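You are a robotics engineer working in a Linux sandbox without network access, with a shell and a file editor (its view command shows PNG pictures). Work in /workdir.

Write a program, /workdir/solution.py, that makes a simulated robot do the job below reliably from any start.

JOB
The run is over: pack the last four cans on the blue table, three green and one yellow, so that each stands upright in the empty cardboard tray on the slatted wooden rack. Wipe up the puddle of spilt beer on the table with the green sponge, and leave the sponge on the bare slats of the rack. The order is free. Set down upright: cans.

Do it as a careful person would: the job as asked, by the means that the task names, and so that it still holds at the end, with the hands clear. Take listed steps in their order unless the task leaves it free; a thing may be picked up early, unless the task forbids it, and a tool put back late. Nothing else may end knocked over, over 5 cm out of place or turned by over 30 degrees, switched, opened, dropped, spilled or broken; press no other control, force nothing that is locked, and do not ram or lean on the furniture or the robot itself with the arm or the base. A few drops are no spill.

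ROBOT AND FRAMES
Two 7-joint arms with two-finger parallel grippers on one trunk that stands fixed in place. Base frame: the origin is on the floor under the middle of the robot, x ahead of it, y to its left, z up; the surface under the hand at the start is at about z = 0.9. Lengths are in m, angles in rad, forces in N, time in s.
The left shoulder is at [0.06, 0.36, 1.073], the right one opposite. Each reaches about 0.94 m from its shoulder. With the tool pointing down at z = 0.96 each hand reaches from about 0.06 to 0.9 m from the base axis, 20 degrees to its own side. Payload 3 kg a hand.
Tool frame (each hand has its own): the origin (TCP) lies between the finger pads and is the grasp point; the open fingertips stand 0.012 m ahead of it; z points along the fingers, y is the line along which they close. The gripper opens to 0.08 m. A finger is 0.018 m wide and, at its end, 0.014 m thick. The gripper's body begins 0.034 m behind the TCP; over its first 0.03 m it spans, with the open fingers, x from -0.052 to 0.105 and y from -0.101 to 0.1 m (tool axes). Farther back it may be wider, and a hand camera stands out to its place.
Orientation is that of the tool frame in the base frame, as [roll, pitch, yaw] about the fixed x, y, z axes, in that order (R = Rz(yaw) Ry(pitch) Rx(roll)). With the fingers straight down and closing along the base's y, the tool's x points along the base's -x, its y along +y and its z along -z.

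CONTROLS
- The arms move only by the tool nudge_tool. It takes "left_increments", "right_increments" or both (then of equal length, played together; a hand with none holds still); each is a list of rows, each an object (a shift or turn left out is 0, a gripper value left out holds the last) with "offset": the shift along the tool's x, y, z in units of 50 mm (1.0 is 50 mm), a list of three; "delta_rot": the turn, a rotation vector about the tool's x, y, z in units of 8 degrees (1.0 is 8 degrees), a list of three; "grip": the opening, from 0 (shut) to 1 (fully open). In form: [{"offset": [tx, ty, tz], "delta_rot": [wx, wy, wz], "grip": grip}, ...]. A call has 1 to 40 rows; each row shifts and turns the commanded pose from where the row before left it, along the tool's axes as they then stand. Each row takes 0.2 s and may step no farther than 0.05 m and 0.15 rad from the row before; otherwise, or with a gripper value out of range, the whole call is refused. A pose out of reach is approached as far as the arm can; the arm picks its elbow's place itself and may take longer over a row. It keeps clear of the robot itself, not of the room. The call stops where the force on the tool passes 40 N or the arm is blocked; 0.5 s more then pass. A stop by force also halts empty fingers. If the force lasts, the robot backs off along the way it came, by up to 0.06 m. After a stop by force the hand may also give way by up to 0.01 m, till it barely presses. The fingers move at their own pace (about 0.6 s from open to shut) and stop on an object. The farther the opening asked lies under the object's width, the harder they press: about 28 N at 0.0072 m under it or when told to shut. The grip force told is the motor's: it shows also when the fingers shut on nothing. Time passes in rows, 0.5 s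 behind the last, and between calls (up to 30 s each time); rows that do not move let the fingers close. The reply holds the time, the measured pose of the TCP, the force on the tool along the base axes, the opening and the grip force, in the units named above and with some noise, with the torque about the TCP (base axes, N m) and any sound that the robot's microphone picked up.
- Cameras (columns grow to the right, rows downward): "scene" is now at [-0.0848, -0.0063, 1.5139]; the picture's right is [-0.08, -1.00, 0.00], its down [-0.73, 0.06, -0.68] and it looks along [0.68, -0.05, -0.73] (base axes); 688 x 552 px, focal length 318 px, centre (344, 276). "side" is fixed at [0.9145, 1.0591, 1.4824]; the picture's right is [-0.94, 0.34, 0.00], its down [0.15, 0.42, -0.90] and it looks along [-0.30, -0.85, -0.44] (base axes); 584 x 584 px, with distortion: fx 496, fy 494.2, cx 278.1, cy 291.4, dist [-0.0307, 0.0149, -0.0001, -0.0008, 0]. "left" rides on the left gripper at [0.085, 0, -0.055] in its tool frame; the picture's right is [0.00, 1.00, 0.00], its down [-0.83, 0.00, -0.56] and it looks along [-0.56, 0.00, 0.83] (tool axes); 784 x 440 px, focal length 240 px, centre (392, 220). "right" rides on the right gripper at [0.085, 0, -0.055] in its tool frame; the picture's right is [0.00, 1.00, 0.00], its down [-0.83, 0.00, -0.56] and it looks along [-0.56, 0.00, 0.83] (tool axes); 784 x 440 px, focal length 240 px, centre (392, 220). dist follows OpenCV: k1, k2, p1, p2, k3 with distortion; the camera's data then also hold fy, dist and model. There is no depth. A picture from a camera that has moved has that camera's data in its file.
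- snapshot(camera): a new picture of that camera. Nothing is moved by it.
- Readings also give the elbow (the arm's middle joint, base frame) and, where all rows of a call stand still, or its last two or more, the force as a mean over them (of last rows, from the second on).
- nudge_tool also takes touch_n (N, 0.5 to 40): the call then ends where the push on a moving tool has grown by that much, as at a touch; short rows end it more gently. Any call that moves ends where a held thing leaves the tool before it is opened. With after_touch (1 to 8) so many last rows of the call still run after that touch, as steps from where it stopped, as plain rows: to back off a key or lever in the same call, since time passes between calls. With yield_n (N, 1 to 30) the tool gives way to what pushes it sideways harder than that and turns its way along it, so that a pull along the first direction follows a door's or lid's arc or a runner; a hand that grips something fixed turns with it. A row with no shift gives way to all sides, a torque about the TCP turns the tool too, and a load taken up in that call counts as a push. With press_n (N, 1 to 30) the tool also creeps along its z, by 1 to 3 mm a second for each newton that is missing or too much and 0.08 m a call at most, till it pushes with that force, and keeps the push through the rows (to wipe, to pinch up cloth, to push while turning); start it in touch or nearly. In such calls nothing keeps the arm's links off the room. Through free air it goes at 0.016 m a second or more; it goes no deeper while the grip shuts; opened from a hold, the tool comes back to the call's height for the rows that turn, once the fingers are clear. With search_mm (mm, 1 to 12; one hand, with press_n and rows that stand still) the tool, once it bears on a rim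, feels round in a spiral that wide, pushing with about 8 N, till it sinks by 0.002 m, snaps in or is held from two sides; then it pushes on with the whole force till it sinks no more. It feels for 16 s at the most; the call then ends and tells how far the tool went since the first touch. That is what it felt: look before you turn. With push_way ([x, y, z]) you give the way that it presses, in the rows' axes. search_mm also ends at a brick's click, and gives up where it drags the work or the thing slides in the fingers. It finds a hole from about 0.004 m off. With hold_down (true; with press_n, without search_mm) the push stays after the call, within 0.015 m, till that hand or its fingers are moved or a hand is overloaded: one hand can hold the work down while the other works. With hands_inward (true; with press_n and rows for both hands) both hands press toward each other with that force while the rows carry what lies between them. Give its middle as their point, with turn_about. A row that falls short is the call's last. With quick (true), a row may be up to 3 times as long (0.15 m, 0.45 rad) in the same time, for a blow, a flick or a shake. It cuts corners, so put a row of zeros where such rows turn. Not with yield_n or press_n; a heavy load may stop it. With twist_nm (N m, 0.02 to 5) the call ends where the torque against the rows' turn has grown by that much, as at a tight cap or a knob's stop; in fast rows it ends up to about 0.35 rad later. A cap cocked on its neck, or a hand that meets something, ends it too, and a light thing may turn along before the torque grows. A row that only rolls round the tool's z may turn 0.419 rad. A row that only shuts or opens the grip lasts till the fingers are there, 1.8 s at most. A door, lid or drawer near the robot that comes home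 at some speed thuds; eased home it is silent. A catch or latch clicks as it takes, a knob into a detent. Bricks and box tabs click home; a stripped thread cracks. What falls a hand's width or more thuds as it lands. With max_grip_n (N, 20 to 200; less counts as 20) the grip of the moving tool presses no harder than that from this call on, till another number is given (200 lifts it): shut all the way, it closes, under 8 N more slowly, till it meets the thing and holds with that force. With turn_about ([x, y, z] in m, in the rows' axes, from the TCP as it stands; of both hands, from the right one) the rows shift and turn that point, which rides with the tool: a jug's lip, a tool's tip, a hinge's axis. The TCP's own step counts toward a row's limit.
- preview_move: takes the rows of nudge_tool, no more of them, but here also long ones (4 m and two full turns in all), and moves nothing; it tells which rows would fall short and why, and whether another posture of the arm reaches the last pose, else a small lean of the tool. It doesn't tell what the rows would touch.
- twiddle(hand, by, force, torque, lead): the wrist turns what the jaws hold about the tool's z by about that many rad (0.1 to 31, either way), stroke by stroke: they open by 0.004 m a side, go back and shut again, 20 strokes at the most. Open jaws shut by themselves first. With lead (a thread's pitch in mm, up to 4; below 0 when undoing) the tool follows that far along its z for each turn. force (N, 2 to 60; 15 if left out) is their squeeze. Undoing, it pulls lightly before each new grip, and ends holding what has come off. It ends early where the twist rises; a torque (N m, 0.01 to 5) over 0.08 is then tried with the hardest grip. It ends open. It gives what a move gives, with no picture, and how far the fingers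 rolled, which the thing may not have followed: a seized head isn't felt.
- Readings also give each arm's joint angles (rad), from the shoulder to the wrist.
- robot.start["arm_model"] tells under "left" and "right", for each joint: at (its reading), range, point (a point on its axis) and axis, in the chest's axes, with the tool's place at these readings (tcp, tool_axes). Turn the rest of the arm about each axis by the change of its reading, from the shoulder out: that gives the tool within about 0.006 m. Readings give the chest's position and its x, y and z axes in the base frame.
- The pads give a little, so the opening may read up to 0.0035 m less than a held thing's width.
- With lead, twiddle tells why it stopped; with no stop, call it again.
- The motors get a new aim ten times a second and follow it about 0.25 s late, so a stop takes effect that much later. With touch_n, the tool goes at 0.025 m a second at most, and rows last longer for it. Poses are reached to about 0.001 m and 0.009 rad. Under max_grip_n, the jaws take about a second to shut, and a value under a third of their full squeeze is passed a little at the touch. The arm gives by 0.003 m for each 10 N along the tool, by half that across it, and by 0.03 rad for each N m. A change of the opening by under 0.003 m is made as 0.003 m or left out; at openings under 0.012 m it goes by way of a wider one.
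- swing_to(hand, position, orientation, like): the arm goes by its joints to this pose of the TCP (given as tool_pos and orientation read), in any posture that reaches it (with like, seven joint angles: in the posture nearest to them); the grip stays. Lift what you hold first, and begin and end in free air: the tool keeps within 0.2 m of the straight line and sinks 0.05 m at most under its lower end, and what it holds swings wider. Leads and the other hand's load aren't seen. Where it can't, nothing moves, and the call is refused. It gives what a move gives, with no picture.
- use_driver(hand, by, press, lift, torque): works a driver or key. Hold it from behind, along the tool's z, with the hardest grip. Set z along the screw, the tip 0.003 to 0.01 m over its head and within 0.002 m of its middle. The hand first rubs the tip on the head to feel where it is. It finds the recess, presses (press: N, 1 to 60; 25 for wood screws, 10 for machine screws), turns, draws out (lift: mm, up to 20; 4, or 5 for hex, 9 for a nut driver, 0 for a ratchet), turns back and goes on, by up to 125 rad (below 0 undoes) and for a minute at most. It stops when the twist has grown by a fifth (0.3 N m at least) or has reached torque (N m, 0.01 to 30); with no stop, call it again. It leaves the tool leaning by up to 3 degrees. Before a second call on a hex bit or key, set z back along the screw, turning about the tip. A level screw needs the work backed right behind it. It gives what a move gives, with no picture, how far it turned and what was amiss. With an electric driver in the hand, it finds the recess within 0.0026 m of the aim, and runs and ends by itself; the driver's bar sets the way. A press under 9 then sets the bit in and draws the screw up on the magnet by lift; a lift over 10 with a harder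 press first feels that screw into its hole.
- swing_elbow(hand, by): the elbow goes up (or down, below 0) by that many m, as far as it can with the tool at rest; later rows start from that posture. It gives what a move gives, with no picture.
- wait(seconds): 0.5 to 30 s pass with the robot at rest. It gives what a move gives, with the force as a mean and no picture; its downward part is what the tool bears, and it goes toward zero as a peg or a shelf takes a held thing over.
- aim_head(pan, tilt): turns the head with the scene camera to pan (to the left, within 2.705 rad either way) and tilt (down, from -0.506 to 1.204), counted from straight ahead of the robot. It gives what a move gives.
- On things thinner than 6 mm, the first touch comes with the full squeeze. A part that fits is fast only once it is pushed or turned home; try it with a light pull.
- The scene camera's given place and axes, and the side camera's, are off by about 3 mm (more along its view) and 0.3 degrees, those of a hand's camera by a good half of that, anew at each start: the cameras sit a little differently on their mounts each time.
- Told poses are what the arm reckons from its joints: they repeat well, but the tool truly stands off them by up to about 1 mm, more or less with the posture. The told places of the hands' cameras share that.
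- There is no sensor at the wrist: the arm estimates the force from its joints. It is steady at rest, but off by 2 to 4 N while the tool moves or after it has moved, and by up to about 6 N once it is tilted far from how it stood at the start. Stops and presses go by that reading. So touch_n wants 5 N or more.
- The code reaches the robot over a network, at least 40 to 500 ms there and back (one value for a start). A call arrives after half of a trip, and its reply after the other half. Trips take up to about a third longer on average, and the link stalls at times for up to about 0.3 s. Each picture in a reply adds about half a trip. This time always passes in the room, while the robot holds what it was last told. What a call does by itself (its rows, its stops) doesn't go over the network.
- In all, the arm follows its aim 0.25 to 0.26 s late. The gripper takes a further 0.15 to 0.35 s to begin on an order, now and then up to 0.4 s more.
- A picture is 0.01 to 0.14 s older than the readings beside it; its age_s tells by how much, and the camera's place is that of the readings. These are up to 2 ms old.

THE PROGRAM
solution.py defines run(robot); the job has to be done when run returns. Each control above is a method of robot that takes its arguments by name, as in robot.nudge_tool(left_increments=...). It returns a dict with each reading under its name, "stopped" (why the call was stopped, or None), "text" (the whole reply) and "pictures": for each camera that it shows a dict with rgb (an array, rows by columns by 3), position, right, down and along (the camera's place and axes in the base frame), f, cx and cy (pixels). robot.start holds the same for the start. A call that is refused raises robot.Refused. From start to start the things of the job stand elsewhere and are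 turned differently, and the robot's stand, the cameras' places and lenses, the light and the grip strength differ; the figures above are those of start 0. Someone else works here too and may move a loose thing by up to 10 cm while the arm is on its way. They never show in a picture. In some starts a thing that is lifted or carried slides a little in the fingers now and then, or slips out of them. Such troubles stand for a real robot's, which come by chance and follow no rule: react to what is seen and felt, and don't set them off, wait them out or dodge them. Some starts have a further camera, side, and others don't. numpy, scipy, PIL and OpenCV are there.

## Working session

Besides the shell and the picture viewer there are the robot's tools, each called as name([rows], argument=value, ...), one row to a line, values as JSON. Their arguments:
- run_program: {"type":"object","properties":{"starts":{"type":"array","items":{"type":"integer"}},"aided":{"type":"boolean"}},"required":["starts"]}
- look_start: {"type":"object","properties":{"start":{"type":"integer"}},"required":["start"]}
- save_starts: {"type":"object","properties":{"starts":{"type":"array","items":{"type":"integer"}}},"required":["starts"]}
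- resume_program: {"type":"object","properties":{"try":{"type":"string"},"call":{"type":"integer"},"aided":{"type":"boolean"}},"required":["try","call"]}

Start 0 reads:
time: 0.0
left_tool_pos: [0.4957, 0.1927, 1.2427]
left_orientation: [-3.14, 0.0, -3.138]
left_wrist_force: [0.0, 0.0, 0.0]
left_torque: [0.0, 0.0, 0.0]
left_gripper_width: 0.0801
left_grip_force: 0.0
left_joint angles: [0.178, -0.293, 0.159, 1.943, 0.047, 1.487, 0.33]
left_elbow: [0.0452, 0.3492, 1.3989]
right_tool_pos: [0.5406, -0.2579, 1.2422]
right_orientation: [3.134, 0.0, 3.138]
right_wrist_force: [0.0, 0.0, 0.0]
right_torque: [0.0, 0.0, 0.0]
right_gripper_width: 0.0801
right_grip_force: 0.1
right_joint angles: [0.105, -0.215, 0.091, 1.868, 0.026, 1.485, 0.194]
right_elbow: [0.072, -0.3508, 1.399]
chest position: [-0.0, 0.0, 1.0731]
chest axes: [[1.0, -0.0002, 0.0], [0.0002, 1.0, 0.0], [0.0, 0.0, 1.0]]
head pan, tilt: [-0.08, 0.824]
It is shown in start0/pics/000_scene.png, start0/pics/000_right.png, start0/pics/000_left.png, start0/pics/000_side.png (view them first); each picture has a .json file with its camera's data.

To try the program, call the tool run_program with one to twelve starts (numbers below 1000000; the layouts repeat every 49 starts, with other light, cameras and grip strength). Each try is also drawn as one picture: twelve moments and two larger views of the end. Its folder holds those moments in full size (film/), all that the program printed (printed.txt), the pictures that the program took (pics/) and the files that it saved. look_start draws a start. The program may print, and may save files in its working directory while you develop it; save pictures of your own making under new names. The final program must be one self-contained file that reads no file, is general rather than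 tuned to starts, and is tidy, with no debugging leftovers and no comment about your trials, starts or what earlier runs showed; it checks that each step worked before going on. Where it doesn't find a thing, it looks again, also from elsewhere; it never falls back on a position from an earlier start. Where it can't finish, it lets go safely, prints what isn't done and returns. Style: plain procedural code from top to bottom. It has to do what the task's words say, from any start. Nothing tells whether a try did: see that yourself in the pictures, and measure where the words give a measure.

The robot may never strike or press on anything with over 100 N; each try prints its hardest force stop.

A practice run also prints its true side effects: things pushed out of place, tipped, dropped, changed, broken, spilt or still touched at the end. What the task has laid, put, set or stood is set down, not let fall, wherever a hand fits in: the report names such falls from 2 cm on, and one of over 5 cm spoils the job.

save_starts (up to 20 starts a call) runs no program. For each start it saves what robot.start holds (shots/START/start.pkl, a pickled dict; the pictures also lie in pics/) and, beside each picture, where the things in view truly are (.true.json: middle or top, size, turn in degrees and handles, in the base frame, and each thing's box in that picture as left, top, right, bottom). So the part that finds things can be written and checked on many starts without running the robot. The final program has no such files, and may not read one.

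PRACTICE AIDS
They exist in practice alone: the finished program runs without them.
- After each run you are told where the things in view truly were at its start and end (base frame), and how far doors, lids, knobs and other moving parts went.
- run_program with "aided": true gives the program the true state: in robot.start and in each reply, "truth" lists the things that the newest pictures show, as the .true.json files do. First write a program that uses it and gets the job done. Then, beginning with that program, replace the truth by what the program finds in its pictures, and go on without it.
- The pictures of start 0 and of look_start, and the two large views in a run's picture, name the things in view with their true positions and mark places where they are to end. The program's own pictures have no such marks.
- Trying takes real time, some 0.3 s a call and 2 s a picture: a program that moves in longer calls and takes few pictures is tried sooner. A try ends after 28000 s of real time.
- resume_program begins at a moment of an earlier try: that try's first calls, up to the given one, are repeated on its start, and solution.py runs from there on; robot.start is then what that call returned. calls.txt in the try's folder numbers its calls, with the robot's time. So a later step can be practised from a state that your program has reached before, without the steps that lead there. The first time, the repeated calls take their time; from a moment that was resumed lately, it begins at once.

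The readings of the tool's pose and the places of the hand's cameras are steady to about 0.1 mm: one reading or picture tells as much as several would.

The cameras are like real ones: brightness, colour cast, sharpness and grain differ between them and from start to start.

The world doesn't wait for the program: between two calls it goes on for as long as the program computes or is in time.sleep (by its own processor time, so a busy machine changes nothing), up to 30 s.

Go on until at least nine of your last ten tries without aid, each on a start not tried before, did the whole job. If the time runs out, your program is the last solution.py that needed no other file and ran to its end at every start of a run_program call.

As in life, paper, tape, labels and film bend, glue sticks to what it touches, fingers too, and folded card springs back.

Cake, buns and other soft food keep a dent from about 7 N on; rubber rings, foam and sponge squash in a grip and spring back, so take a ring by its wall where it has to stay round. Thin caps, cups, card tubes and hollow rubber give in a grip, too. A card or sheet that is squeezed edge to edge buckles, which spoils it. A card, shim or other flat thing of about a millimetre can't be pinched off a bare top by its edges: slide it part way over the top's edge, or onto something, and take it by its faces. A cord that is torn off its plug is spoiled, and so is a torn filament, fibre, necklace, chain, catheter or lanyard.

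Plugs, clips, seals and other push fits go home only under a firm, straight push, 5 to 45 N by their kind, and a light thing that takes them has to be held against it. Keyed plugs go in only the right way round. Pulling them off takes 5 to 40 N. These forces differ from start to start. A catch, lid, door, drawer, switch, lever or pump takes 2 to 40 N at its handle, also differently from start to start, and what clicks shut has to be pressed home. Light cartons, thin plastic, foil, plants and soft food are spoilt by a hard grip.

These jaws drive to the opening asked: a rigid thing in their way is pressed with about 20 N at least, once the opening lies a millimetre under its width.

```bash
cd /workdir; ls -laR . | head -50; cat start0/pics/*.json; nproc; free -g; python3 -c "import cv2, numpy, scipy; print(cv2.__version__, numpy.__version__, scipy.__version__)"
```

```text
.:
total 16
drwxr-xr-x  4 agent agent 4096 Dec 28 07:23 .
drwxr-xr-x 22 root  root  4096 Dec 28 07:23 ..
drwxr-xr-x  2 agent agent 4096 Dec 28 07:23 pics
drwxr-xr-x  3 agent agent 4096 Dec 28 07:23 start0

./pics:
total 8
drwxr-xr-x 2 agent agent 4096 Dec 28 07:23 .
drwxr-xr-x 4 agent agent 4096 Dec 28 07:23 ..

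./start0:
total 12
drwxr-xr-x 3 agent agent 4096 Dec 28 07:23 .
drwxr-xr-x 4 agent agent 4096 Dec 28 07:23 ..
drwxr-xr-x 2 agent agent 4096 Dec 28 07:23 pics

./start0/pics:
total 2112
drwxr-xr-x 2 agent agent   4096 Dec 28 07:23 .
drwxr-xr-x 3 agent agent   4096 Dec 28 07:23 ..
-rw-r--r-- 1 agent agent    193 Jan  1  1970 000_left.json
-rw-r--r-- 1 agent agent 515373 Jan  1  1970 000_left.png
-rw-r--r-- 1 agent agent    195 Jan  1  1970 000_right.json
-rw-r--r-- 1 agent agent 485418 Jan  1  1970 000_right.png
-rw-r--r-- 1 agent agent    201 Jan  1  1970 000_scene.json
-rw-r--r-- 1 agent agent 598312 Jan  1  1970 000_scene.png
-rw-r--r-- 1 agent agent    278 Jan  1  1970 000_side.json
-rw-r--r-- 1 agent agent 529894 Jan  1  1970 000_side.png
{"position": [0.4107, 0.192, 1.2975], "right": [-0.0046, 1.0, -0.0012], "down": [0.827, 0.0044, 0.5623], "along": [0.5623, 0.0015, -0.827], "f": 239.9, "cx": 392.0, "cy": 220.0, "age_s": 0.027}{"position": [0.4564, -0.258, 1.2968], "right": [0.0037, 1.0, 0.0068], "down": [0.8276, -0.0069, 0.5612], "along": [0.5613, 0.0035, -0.8276], "f": 239.9, "cx": 392.0, "cy": 220.0, "age_s": 0.023}{"position": [-0.0848, -0.0063, 1.5139], "right": [-0.0799, -0.9968, 0.0], "down": [-0.7319, 0.0586, -0.6788], "along": [0.6767, -0.0542, -0.7343], "f": 318.0, "cx": 344.0, "cy": 276.0, "age_s": 0.042}{"position": [0.9145, 1.0591, 1.4824], "right": [-0.9419, 0.3358, 0.0], "down": [0.1482, 0.4158, -0.8973], "along": [-0.3013, -0.8452, -0.4415], "f": 496.0, "cx": 278.1, "cy": 291.4, "fy": 494.2, "dist": [-0.0307, 0.0149, -0.0001, -0.0008, 0], "model": "radial", "age_s": 0.066}2
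               total        used        free      shared  buff/cache   available
Mem:               3           0           3           0           0           3
Swap:              0           0           0
4.12.0 2.3.5 1.16.1
```

View /workdir/start0/pics/000_scene.png

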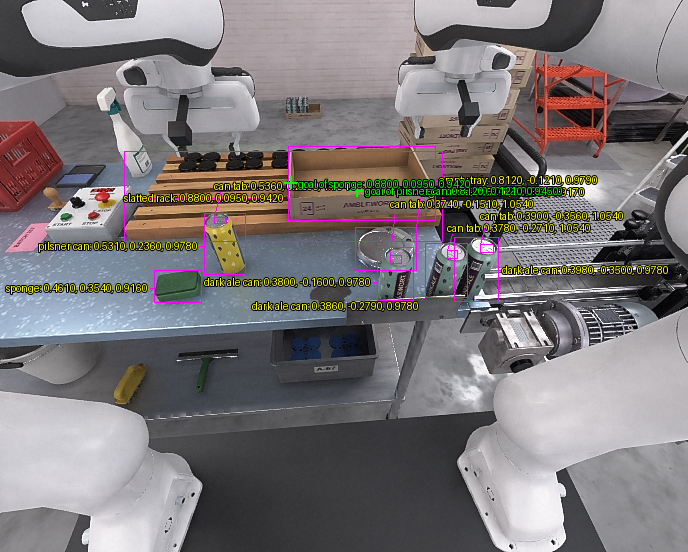

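View /workdir/start0/pics/000_right.png

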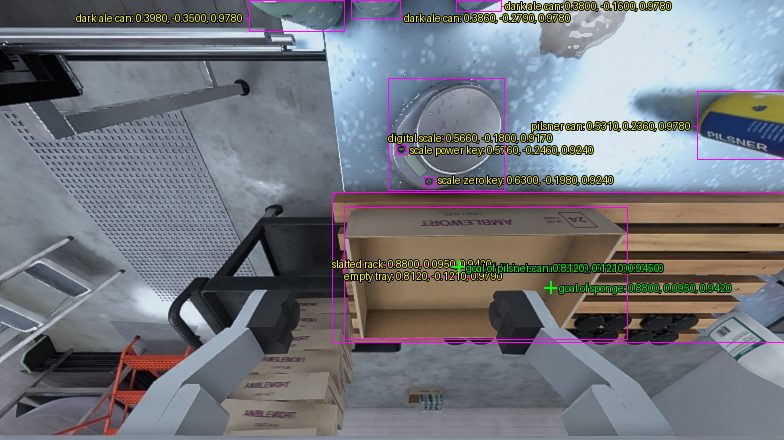

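View /workdir/start0/pics/000_left.png

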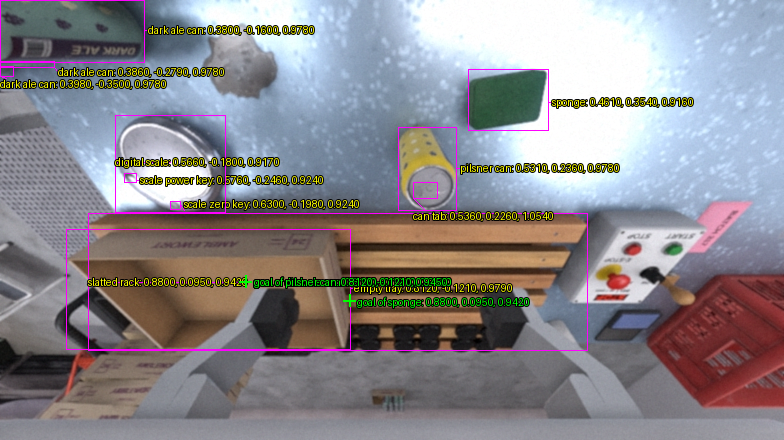

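View /workdir/start0/pics/000_side.png

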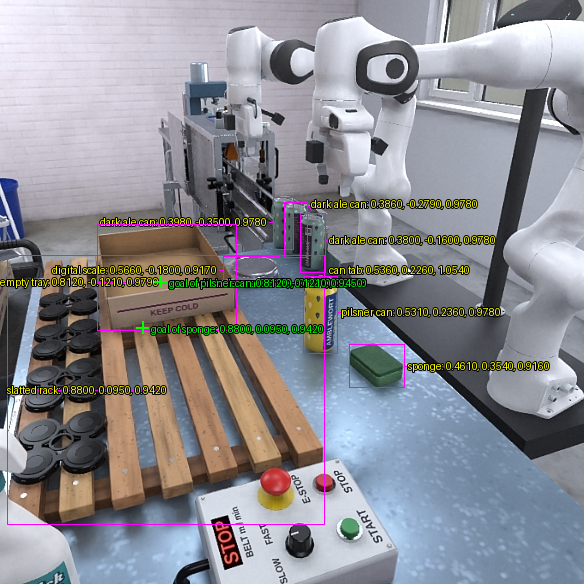

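save_starts(starts=[0,1,2,3,4,5,6,7,8,9,10,11,12,13,14,15,16,17,18,19])

```text
shots/0: start.pkl, pics/000_scene.true.json, pics/000_right.true.json, pics/000_left.true.json, pics/000_side.true.json
shots/1: start.pkl, pics/000_scene.true.json, pics/000_right.true.json, pics/000_left.true.json, pics/000_side.true.json
shots/2: start.pkl, pics/000_scene.true.json, pics/000_right.true.json, pics/000_left.true.json, pics/000_side.true.json
shots/3: start.pkl, pics/000_scene.true.json, pics/000_right.true.json, pics/000_left.true.json, pics/000_side.true.json
shots/4: start.pkl, pics/000_scene.true.json, pics/000_right.true.json, pics/000_left.true.json, pics/000_side.true.json
shots/5: start.pkl, pics/000_scene.true.json, pics/000_right.true.json, pics/000_left.true.json, pics/000_side.true.json
shots/6: start.pkl, pics/000_scene.true.json, pics/000_right.true.json, pics/000_left.true.json, pics/000_side.true.json
shots/7: start.pkl, pics/000_scene.true.json, pics/000_right.true.json, pics/000_left.true.json, pics/000_side.true.json
shots/8: start.pkl, pics/000_scene.true.json, pics/000_right.true.json, pics/000_left.true.json, pics/000_side.true.json
shots/9: start.pkl, pics/000_scene.true.json, pics/000_right.true.json, pics/000_left.true.json, pics/000_side.true.json
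shots/10: start.pkl, pics/000_scene.true.json, pics/000_right.true.json, pics/000_left.true.json, pics/000_side.true.json
shots/11: start.pkl, pics/000_scene.true.json, pics/000_right.true.json, pics/000_left.true.json, pics/000_side.true.json
shots/12: start.pkl, pics/000_scene.true.json, pics/000_right.true.json, pics/000_left.true.json, pics/000_side.true.json
shots/13: start.pkl, pics/000_scene.true.json, pics/000_right.true.json, pics/000_left.true.json, pics/000_side.true.json
shots/14: start.pkl, pics/000_scene.true.json, pics/000_right.true.json, pics/000_left.true.json, pics/000_side.true.json
shots/15: start.pkl, pics/000_scene.true.json, pics/000_right.true.json, pics/000_left.true.json, pics/000_side.true.json
shots/16: start.pkl, pics/000_scene.true.json, pics/000_right.true.json, pics/000_left.true.json, pics/000_side.true.json
shots/17: start.pkl, pics/000_scene.true.json, pics/000_right.true.json, pics/000_left.true.json, pics/000_side.true.json
shots/18: start.pkl, pics/000_scene.true.json, pics/000_right.true.json, pics/000_left.true.json, pics/000_side.true.json
shots/19: start.pkl, pics/000_scene.true.json, pics/000_right.true.json, pics/000_left.true.json, pics/000_side.true.json
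```

```bash
cd /workdir; ls -R shots/0; cat shots/0/pics/000_scene.true.json; echo; python3 -c "
import pickle, numpy as np
s=pickle.load(open('shots/0/start.pkl','rb'))
for k,v in s.items():
    if k=='pictures':
        for c,p in v.items(): print(c,{a:(b if a!='rgb' else (b.shape,b.dtype)) for a,b in p.items()})
    else: print(k,':',v)
"
```

```text
shots/0:
pics
start.pkl

shots/0/pics:
000_left.json
000_left.png
000_left.true.json
000_right.json
000_right.png
000_right.true.json
000_scene.json
000_scene.png
000_scene.true.json
000_side.json
000_side.png
000_side.true.json
{"time_s": 0.0, "things": [{"name": "dark ale can", "centre": [0.38, -0.16, 0.978], "size": [0.066, 0.066, 0.157], "yaw": -65.0, "tilt": 0, "foot_top_z": [0.9, 1.057], "box": [377, 247, 413, 300]}, {"name": "empty tray", "top": [0.812, -0.121, 0.945], "size": [0.398, 0.268], "yaw": -89.0}, {"name": "dark ale can", "centre": [0.386, -0.279, 0.978], "size": [0.066, 0.066, 0.157], "yaw": 5.0, "tilt": 0, "foot_top_z": [0.9, 1.057], "box": [425, 243, 467, 297]}, {"name": "dark ale can", "centre": [0.398, -0.35, 0.978], "size": [0.066, 0.066, 0.157], "yaw": 38.0, "tilt": 0, "foot_top_z": [0.9, 1.057], "box": [454, 237, 498, 301]}, {"name": "pilsner can", "centre": [0.531, 0.236, 0.978], "size": [0.066, 0.066, 0.157], "yaw": -155.0, "tilt": 0, "foot_top_z": [0.9, 1.057], "box": [204, 213, 245, 274]}, {"name": "sponge", "centre": [0.461, 0.354, 0.916], "corners": [[0.497, 0.314, 0.917], [0.484, 0.403, 0.929], [0.425, 0.394, 0.903], [0.438, 0.305, 0.903]], "top_z": 0.932, "box": [154, 270, 201, 302]}, {"name": "slatted rack", "top": [0.88, 0.095, 0.942], "size": [0.88, 0.42], "yaw": -90.0, "box": [124, 151, 442, 241]}, {"name": "can tab", "centre": [0.536, 0.226, 1.054], "handles": [[0.539, 0.22, 1.054]],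 "moves": "turns", "axis": [-0.9, -0.43, 0.0], "pivot": [0.531, 0.236, 1.053], "now": -0.0, "shut_open": [0.0, 85.0], "box": [214, 217, 226, 223]}, {"name": "can tab", "centre": [0.378, -0.271, 1.054], "handles": [[0.373, -0.266, 1.054]], "moves": "turns", "axis": [0.71, 0.71, 0.0], "pivot": [0.386, -0.279, 1.053], "now": -0.0, "shut_open": [0.0, 85.0], "box": [447, 250, 457, 258]}, {"name": "can tab", "centre": [0.39, -0.356, 1.054], "handles": [[0.384, -0.361, 1.054]], "moves": "turns", "axis": [-0.61, 0.79, 0.0], "pivot": [0.398, -0.35, 1.053], "now": -0.0, "shut_open": [0.0, 85.0], "box": [480, 244, 493, 252]}, {"name": "can tab", "centre": [0.374, -0.151, 1.054], "handles": [[0.37, -0.145, 1.054]], "moves": "turns", "axis": [0.82, 0.57, 0.0], "pivot": [0.38, -0.16, 1.053], "now": -0.0, "shut_open": [0.0, 85.0], "box": [390, 255, 401, 263]}, {"name": "scale power key", "centre": [0.576, -0.246, 0.924], "handles": [[0.576, -0.246, 0.925]], "moves": "slides", "axis": [0.0, 0.0, -1.0], "now": -0.0, "shut_open": [0.0, 0.002]}, {"name": "scale zero key", "centre": [0.63, -0.198, 0.924], "handles": [[0.63, -0.198, 0.925]], "moves": "slides", "axis": [0.0, 0.0, -1.0], "now": -0.0, "shut_open": [0.0, 0.002]}, {"name": "digital scale", "centre": [0.566, -0.18, 0.917], "size": [0.151, 0.177, 0.034], "yaw": 41.0, "tilt": 0, "foot_top_z": [0.9, 0.934], "box": [355, 227, 416, 270]}, {"name": "empty tray", "centre": [0.812, -0.121, 0.979], "size": [0.414, 0.276, 0.074], "yaw": -89.0, "tilt": 0, "foot_top_z": [0.942, 1.016], "box": [288, 146, 435, 220]}]}
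stopped : None
text : time: 0.0
left_tool_pos: [0.4957, 0.1927, 1.2427]
left_orientation: [-3.14, 0.0, -3.138]
left_wrist_force: [0.0, 0.0, 0.0]
left_torque: [0.0, 0.0, 0.0]
left_gripper_width: 0.0801
left_grip_force: 0.0
left_joint angles: [0.178, -0.293, 0.159, 1.943, 0.047, 1.487, 0.33]
left_elbow: [0.0452, 0.3492, 1.3989]
right_tool_pos: [0.5406, -0.2579, 1.2422]
right_orientation: [3.134, 0.0, 3.138]
right_wrist_force: [0.0, 0.0, 0.0]
right_torque: [0.0, 0.0, 0.0]
right_gripper_width: 0.0801
right_grip_force: 0.1
right_joint angles: [0.105, -0.215, 0.091, 1.868, 0.026, 1.485, 0.194]
right_elbow: [0.072, -0.3508, 1.399]
chest position: [-0.0, 0.0, 1.0731]
chest axes: [[1.0, -0.0002, 0.0], [0.0002, 1.0, 0.0], [0.0, 0.0, 1.0]]
head pan, tilt: [-0.08, 0.824]
time : 0.0
left_tool_pos : [0.4957, 0.1927, 1.2427]
left_orientation : [-3.14, 0.0, -3.138]
left_wrist_force : [0.0, 0.0, 0.0]
left_torque : [0.0, 0.0, 0.0]
left_gripper_width : 0.0801
left_grip_force : 0.0
left_joint angles : [0.178, -0.293, 0.159, 1.943, 0.047, 1.487, 0.33]
left_elbow : [0.0452, 0.3492, 1.3989]
right_tool_pos : [0.5406, -0.2579, 1.2422]
right_orientation : [3.134, 0.0, 3.138]
right_wrist_force : [0.0, 0.0, 0.0]
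right_torque : [0.0, 0.0, 0.0]
right_gripper_width : 0.0801
right_grip_force : 0.1
right_joint angles : [0.105, -0.215, 0.091, 1.868, 0.026, 1.485, 0.194]
right_elbow : [0.072, -0.3508, 1.399]
chest position : [-0.0, 0.0, 1.0731]
chest axes : [[1.0, -0.0002, 0.0], [0.0002, 1.0, 0.0], [0.0, 0.0, 1.0]]
head pan, tilt : [-0.08, 0.824]
scene {'position': array([-0.0848, -0.0063,  1.5139]), 'right': array([-0.0799, -0.9968,  0.    ]), 'down': array([-0.7319,  0.0586, -0.6788]), 'along': array([ 0.6767, -0.0542, -0.7343]), 'f': 318.0, 'cx': 344.0, 'cy': 276.0, 'age_s': 0.042, 'rgb': ((552, 688, 3), dtype('uint8'))}
right {'position': array([ 0.4564, -0.258 ,  1.2968]), 'right': array([0.0037, 1.    , 0.0068]), 'down': array([ 0.8276, -0.0069,  0.5612]), 'along': array([ 0.5613,  0.0035, -0.8276]), 'f': 239.9, 'cx': 392.0, 'cy': 220.0, 'age_s': 0.023, 'rgb': ((440, 784, 3), dtype('uint8'))}
left {'position': array([0.4107, 0.192 , 1.2975]), 'right': array([-0.0046,  1.    , -0.0012]), 'down': array([0.827 , 0.0044, 0.5623]), 'along': array([ 0.5623,  0.0015, -0.827 ]), 'f': 239.9, 'cx': 392.0, 'cy': 220.0, 'age_s': 0.027, 'rgb': ((440, 784, 3), dtype('uint8'))}
side {'position': array([0.9145, 1.0591, 1.4824]), 'right': array([-0.9419,  0.3358,  0.    ]), 'down': array([ 0.1482,  0.4158, -0.8973]), 'along': array([-0.3013, -0.8452, -0.4415]), 'f': 496.0, 'cx': 278.1, 'cy': 291.4, 'fy': 494.2, 'dist': array([-0.0307,  0.0149, -0.0001, -0.0008,  0.    ]), 'model': 'radial', 'age_s': 0.066, 'rgb': ((584, 584, 3), dtype('uint8'))}
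arm_model : {'left': {'at': [0.17733, -0.29339, 0.15917, 1.94308, 0.04695, 1.48772, 0.33039], 'range': [[-2.86234, 2.86234], [-1.72788, 1.72788], [-2.86234, 2.86234], [0.10472, 3.03687], [-2.86234, 2.86234], [-0.57596, 3.12414], [-3.64774, 2.07694]], 'point': [[0.06, 0.36, 0.0], [0.06, 0.36, 0.0], [-0.03, 0.3761, 0.3025], [0.0445, 0.3495, 0.3261], [0.4122, 0.2212, 0.3766], [0.4122, 0.2212, 0.3766], [0.4956, 0.1928, 0.2697]], 'axis': [[0.0, 0.0, -1.0], [0.1764, 0.9843, 0.0], [0.2847, -0.051, -0.9573], [0.3235, 0.9451, 0.0458], [-0.9441, 0.3192, 0.0822], [0.3202, 0.9473, -0.001], [-0.0005, 0.0012, 1.0]], 'slides': [False, False, False, False, False, False, False], 'tcp': [0.4957, 0.1927, 0.1697], 'tool_axes': [[-1.0, -0.0045, -0.0005], [-0.0045, 1.0, -0.0012], [0.0005, -0.0012, -1.0]]}, 'right': {'at': [0.1042, -0.21398, 0.08988, 1.8682, 0.02601, 1.4858, 0.19391], 'range': [[-2.86234, 2.86234], [-1.72788, 1.72788], [-2.86234, 2.86234], [0.10472, 3.03687], [-2.86234, 2.86234], [-0.57596, 3.12414], [-3.64774, 2.07694]], 'point': [[0.06, -0.36, 0.0], [0.06, -0.36, 0.0], [-0.0067, -0.367, 0.3088], [0.0724, -0.3513, 0.3262], [0.4546, -0.2759, 0.3761], [0.4546, -0.2759, 0.3761], [0.5409, -0.2586, 0.2691]], 'axis': [[0.0, 0.0, 1.0], [-0.1041, 0.9946, 0.0], [-0.2111, -0.0221, 0.9772], [-0.191, 0.9814, -0.0191], [0.9784, 0.1887, -0.0843], [-0.1888, 0.982, 0.0068], [-0.0007, 0.0068, -1.0]], 'slides': [False, False, False, False, False, False, False], 'tcp': [0.5409, -0.2579, 0.1691], 'tool_axes': [[-1.0, 0.0039, 0.0007], [0.0039, 1.0, 0.0068], [-0.0007, 0.0068, -1.0]]}}
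```

save_starts(starts=[20,21,22,23,24,25,26,27,28,29,30,31,32,33,34,35,36,37,38,39])

```text
shots/20: start.pkl, pics/000_scene.true.json, pics/000_right.true.json, pics/000_left.true.json, pics/000_side.true.json
shots/21: start.pkl, pics/000_scene.true.json, pics/000_right.true.json, pics/000_left.true.json, pics/000_side.true.json
shots/22: start.pkl, pics/000_scene.true.json, pics/000_right.true.json, pics/000_left.true.json, pics/000_side.true.json
shots/23: start.pkl, pics/000_scene.true.json, pics/000_right.true.json, pics/000_left.true.json, pics/000_side.true.json
shots/24: start.pkl, pics/000_scene.true.json, pics/000_right.true.json, pics/000_left.true.json, pics/000_side.true.json
shots/25: start.pkl, pics/000_scene.true.json, pics/000_right.true.json, pics/000_left.true.json, pics/000_side.true.json
shots/26: start.pkl, pics/000_scene.true.json, pics/000_right.true.json, pics/000_left.true.json, pics/000_side.true.json
shots/27: start.pkl, pics/000_scene.true.json, pics/000_right.true.json, pics/000_left.true.json, pics/000_side.true.json
shots/28: start.pkl, pics/000_scene.true.json, pics/000_right.true.json, pics/000_left.true.json, pics/000_side.true.json
shots/29: start.pkl, pics/000_scene.true.json, pics/000_right.true.json, pics/000_left.true.json, pics/000_side.true.json
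shots/30: start.pkl, pics/000_scene.true.json, pics/000_right.true.json, pics/000_left.true.json, pics/000_side.true.json
shots/31: start.pkl, pics/000_scene.true.json, pics/000_right.true.json, pics/000_left.true.json, pics/000_side.true.json
shots/32: start.pkl, pics/000_scene.true.json, pics/000_right.true.json, pics/000_left.true.json, pics/000_side.true.json
shots/33: start.pkl, pics/000_scene.true.json, pics/000_right.true.json, pics/000_left.true.json, pics/000_side.true.json
shots/34: start.pkl, pics/000_scene.true.json, pics/000_right.true.json, pics/000_left.true.json, pics/000_side.true.json
shots/35: start.pkl, pics/000_scene.true.json, pics/000_right.true.json, pics/000_left.true.json, pics/000_side.true.json
shots/36: start.pkl, pics/000_scene.true.json, pics/000_right.true.json, pics/000_left.true.json, pics/000_side.true.json
shots/37: start.pkl, pics/000_scene.true.json, pics/000_right.true.json, pics/000_left.true.json, pics/000_side.true.json
shots/38: start.pkl, pics/000_scene.true.json, pics/000_right.true.json, pics/000_left.true.json, pics/000_side.true.json
shots/39: start.pkl, pics/000_scene.true.json, pics/000_right.true.json, pics/000_left.true.json, pics/000_side.true.json
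```

save_starts(starts=[40,41,42,43,44,45,46,47,48])

```text
shots/40: start.pkl, pics/000_scene.true.json, pics/000_right.true.json, pics/000_left.true.json, pics/000_side.true.json
shots/41: start.pkl, pics/000_scene.true.json, pics/000_right.true.json, pics/000_left.true.json, pics/000_side.true.json
shots/42: start.pkl, pics/000_scene.true.json, pics/000_right.true.json, pics/000_left.true.json, pics/000_side.true.json
shots/43: start.pkl, pics/000_scene.true.json, pics/000_right.true.json, pics/000_left.true.json, pics/000_side.true.json
shots/44: start.pkl, pics/000_scene.true.json, pics/000_right.true.json, pics/000_left.true.json, pics/000_side.true.json
shots/45: start.pkl, pics/000_scene.true.json, pics/000_right.true.json, pics/000_left.true.json, pics/000_side.true.json
shots/46: start.pkl, pics/000_scene.true.json, pics/000_right.true.json, pics/000_left.true.json, pics/000_side.true.json
shots/47: start.pkl, pics/000_scene.true.json, pics/000_right.true.json, pics/000_left.true.json, pics/000_side.true.json
shots/48: start.pkl, pics/000_scene.true.json, pics/000_right.true.json, pics/000_left.true.json, pics/000_side.true.json
```

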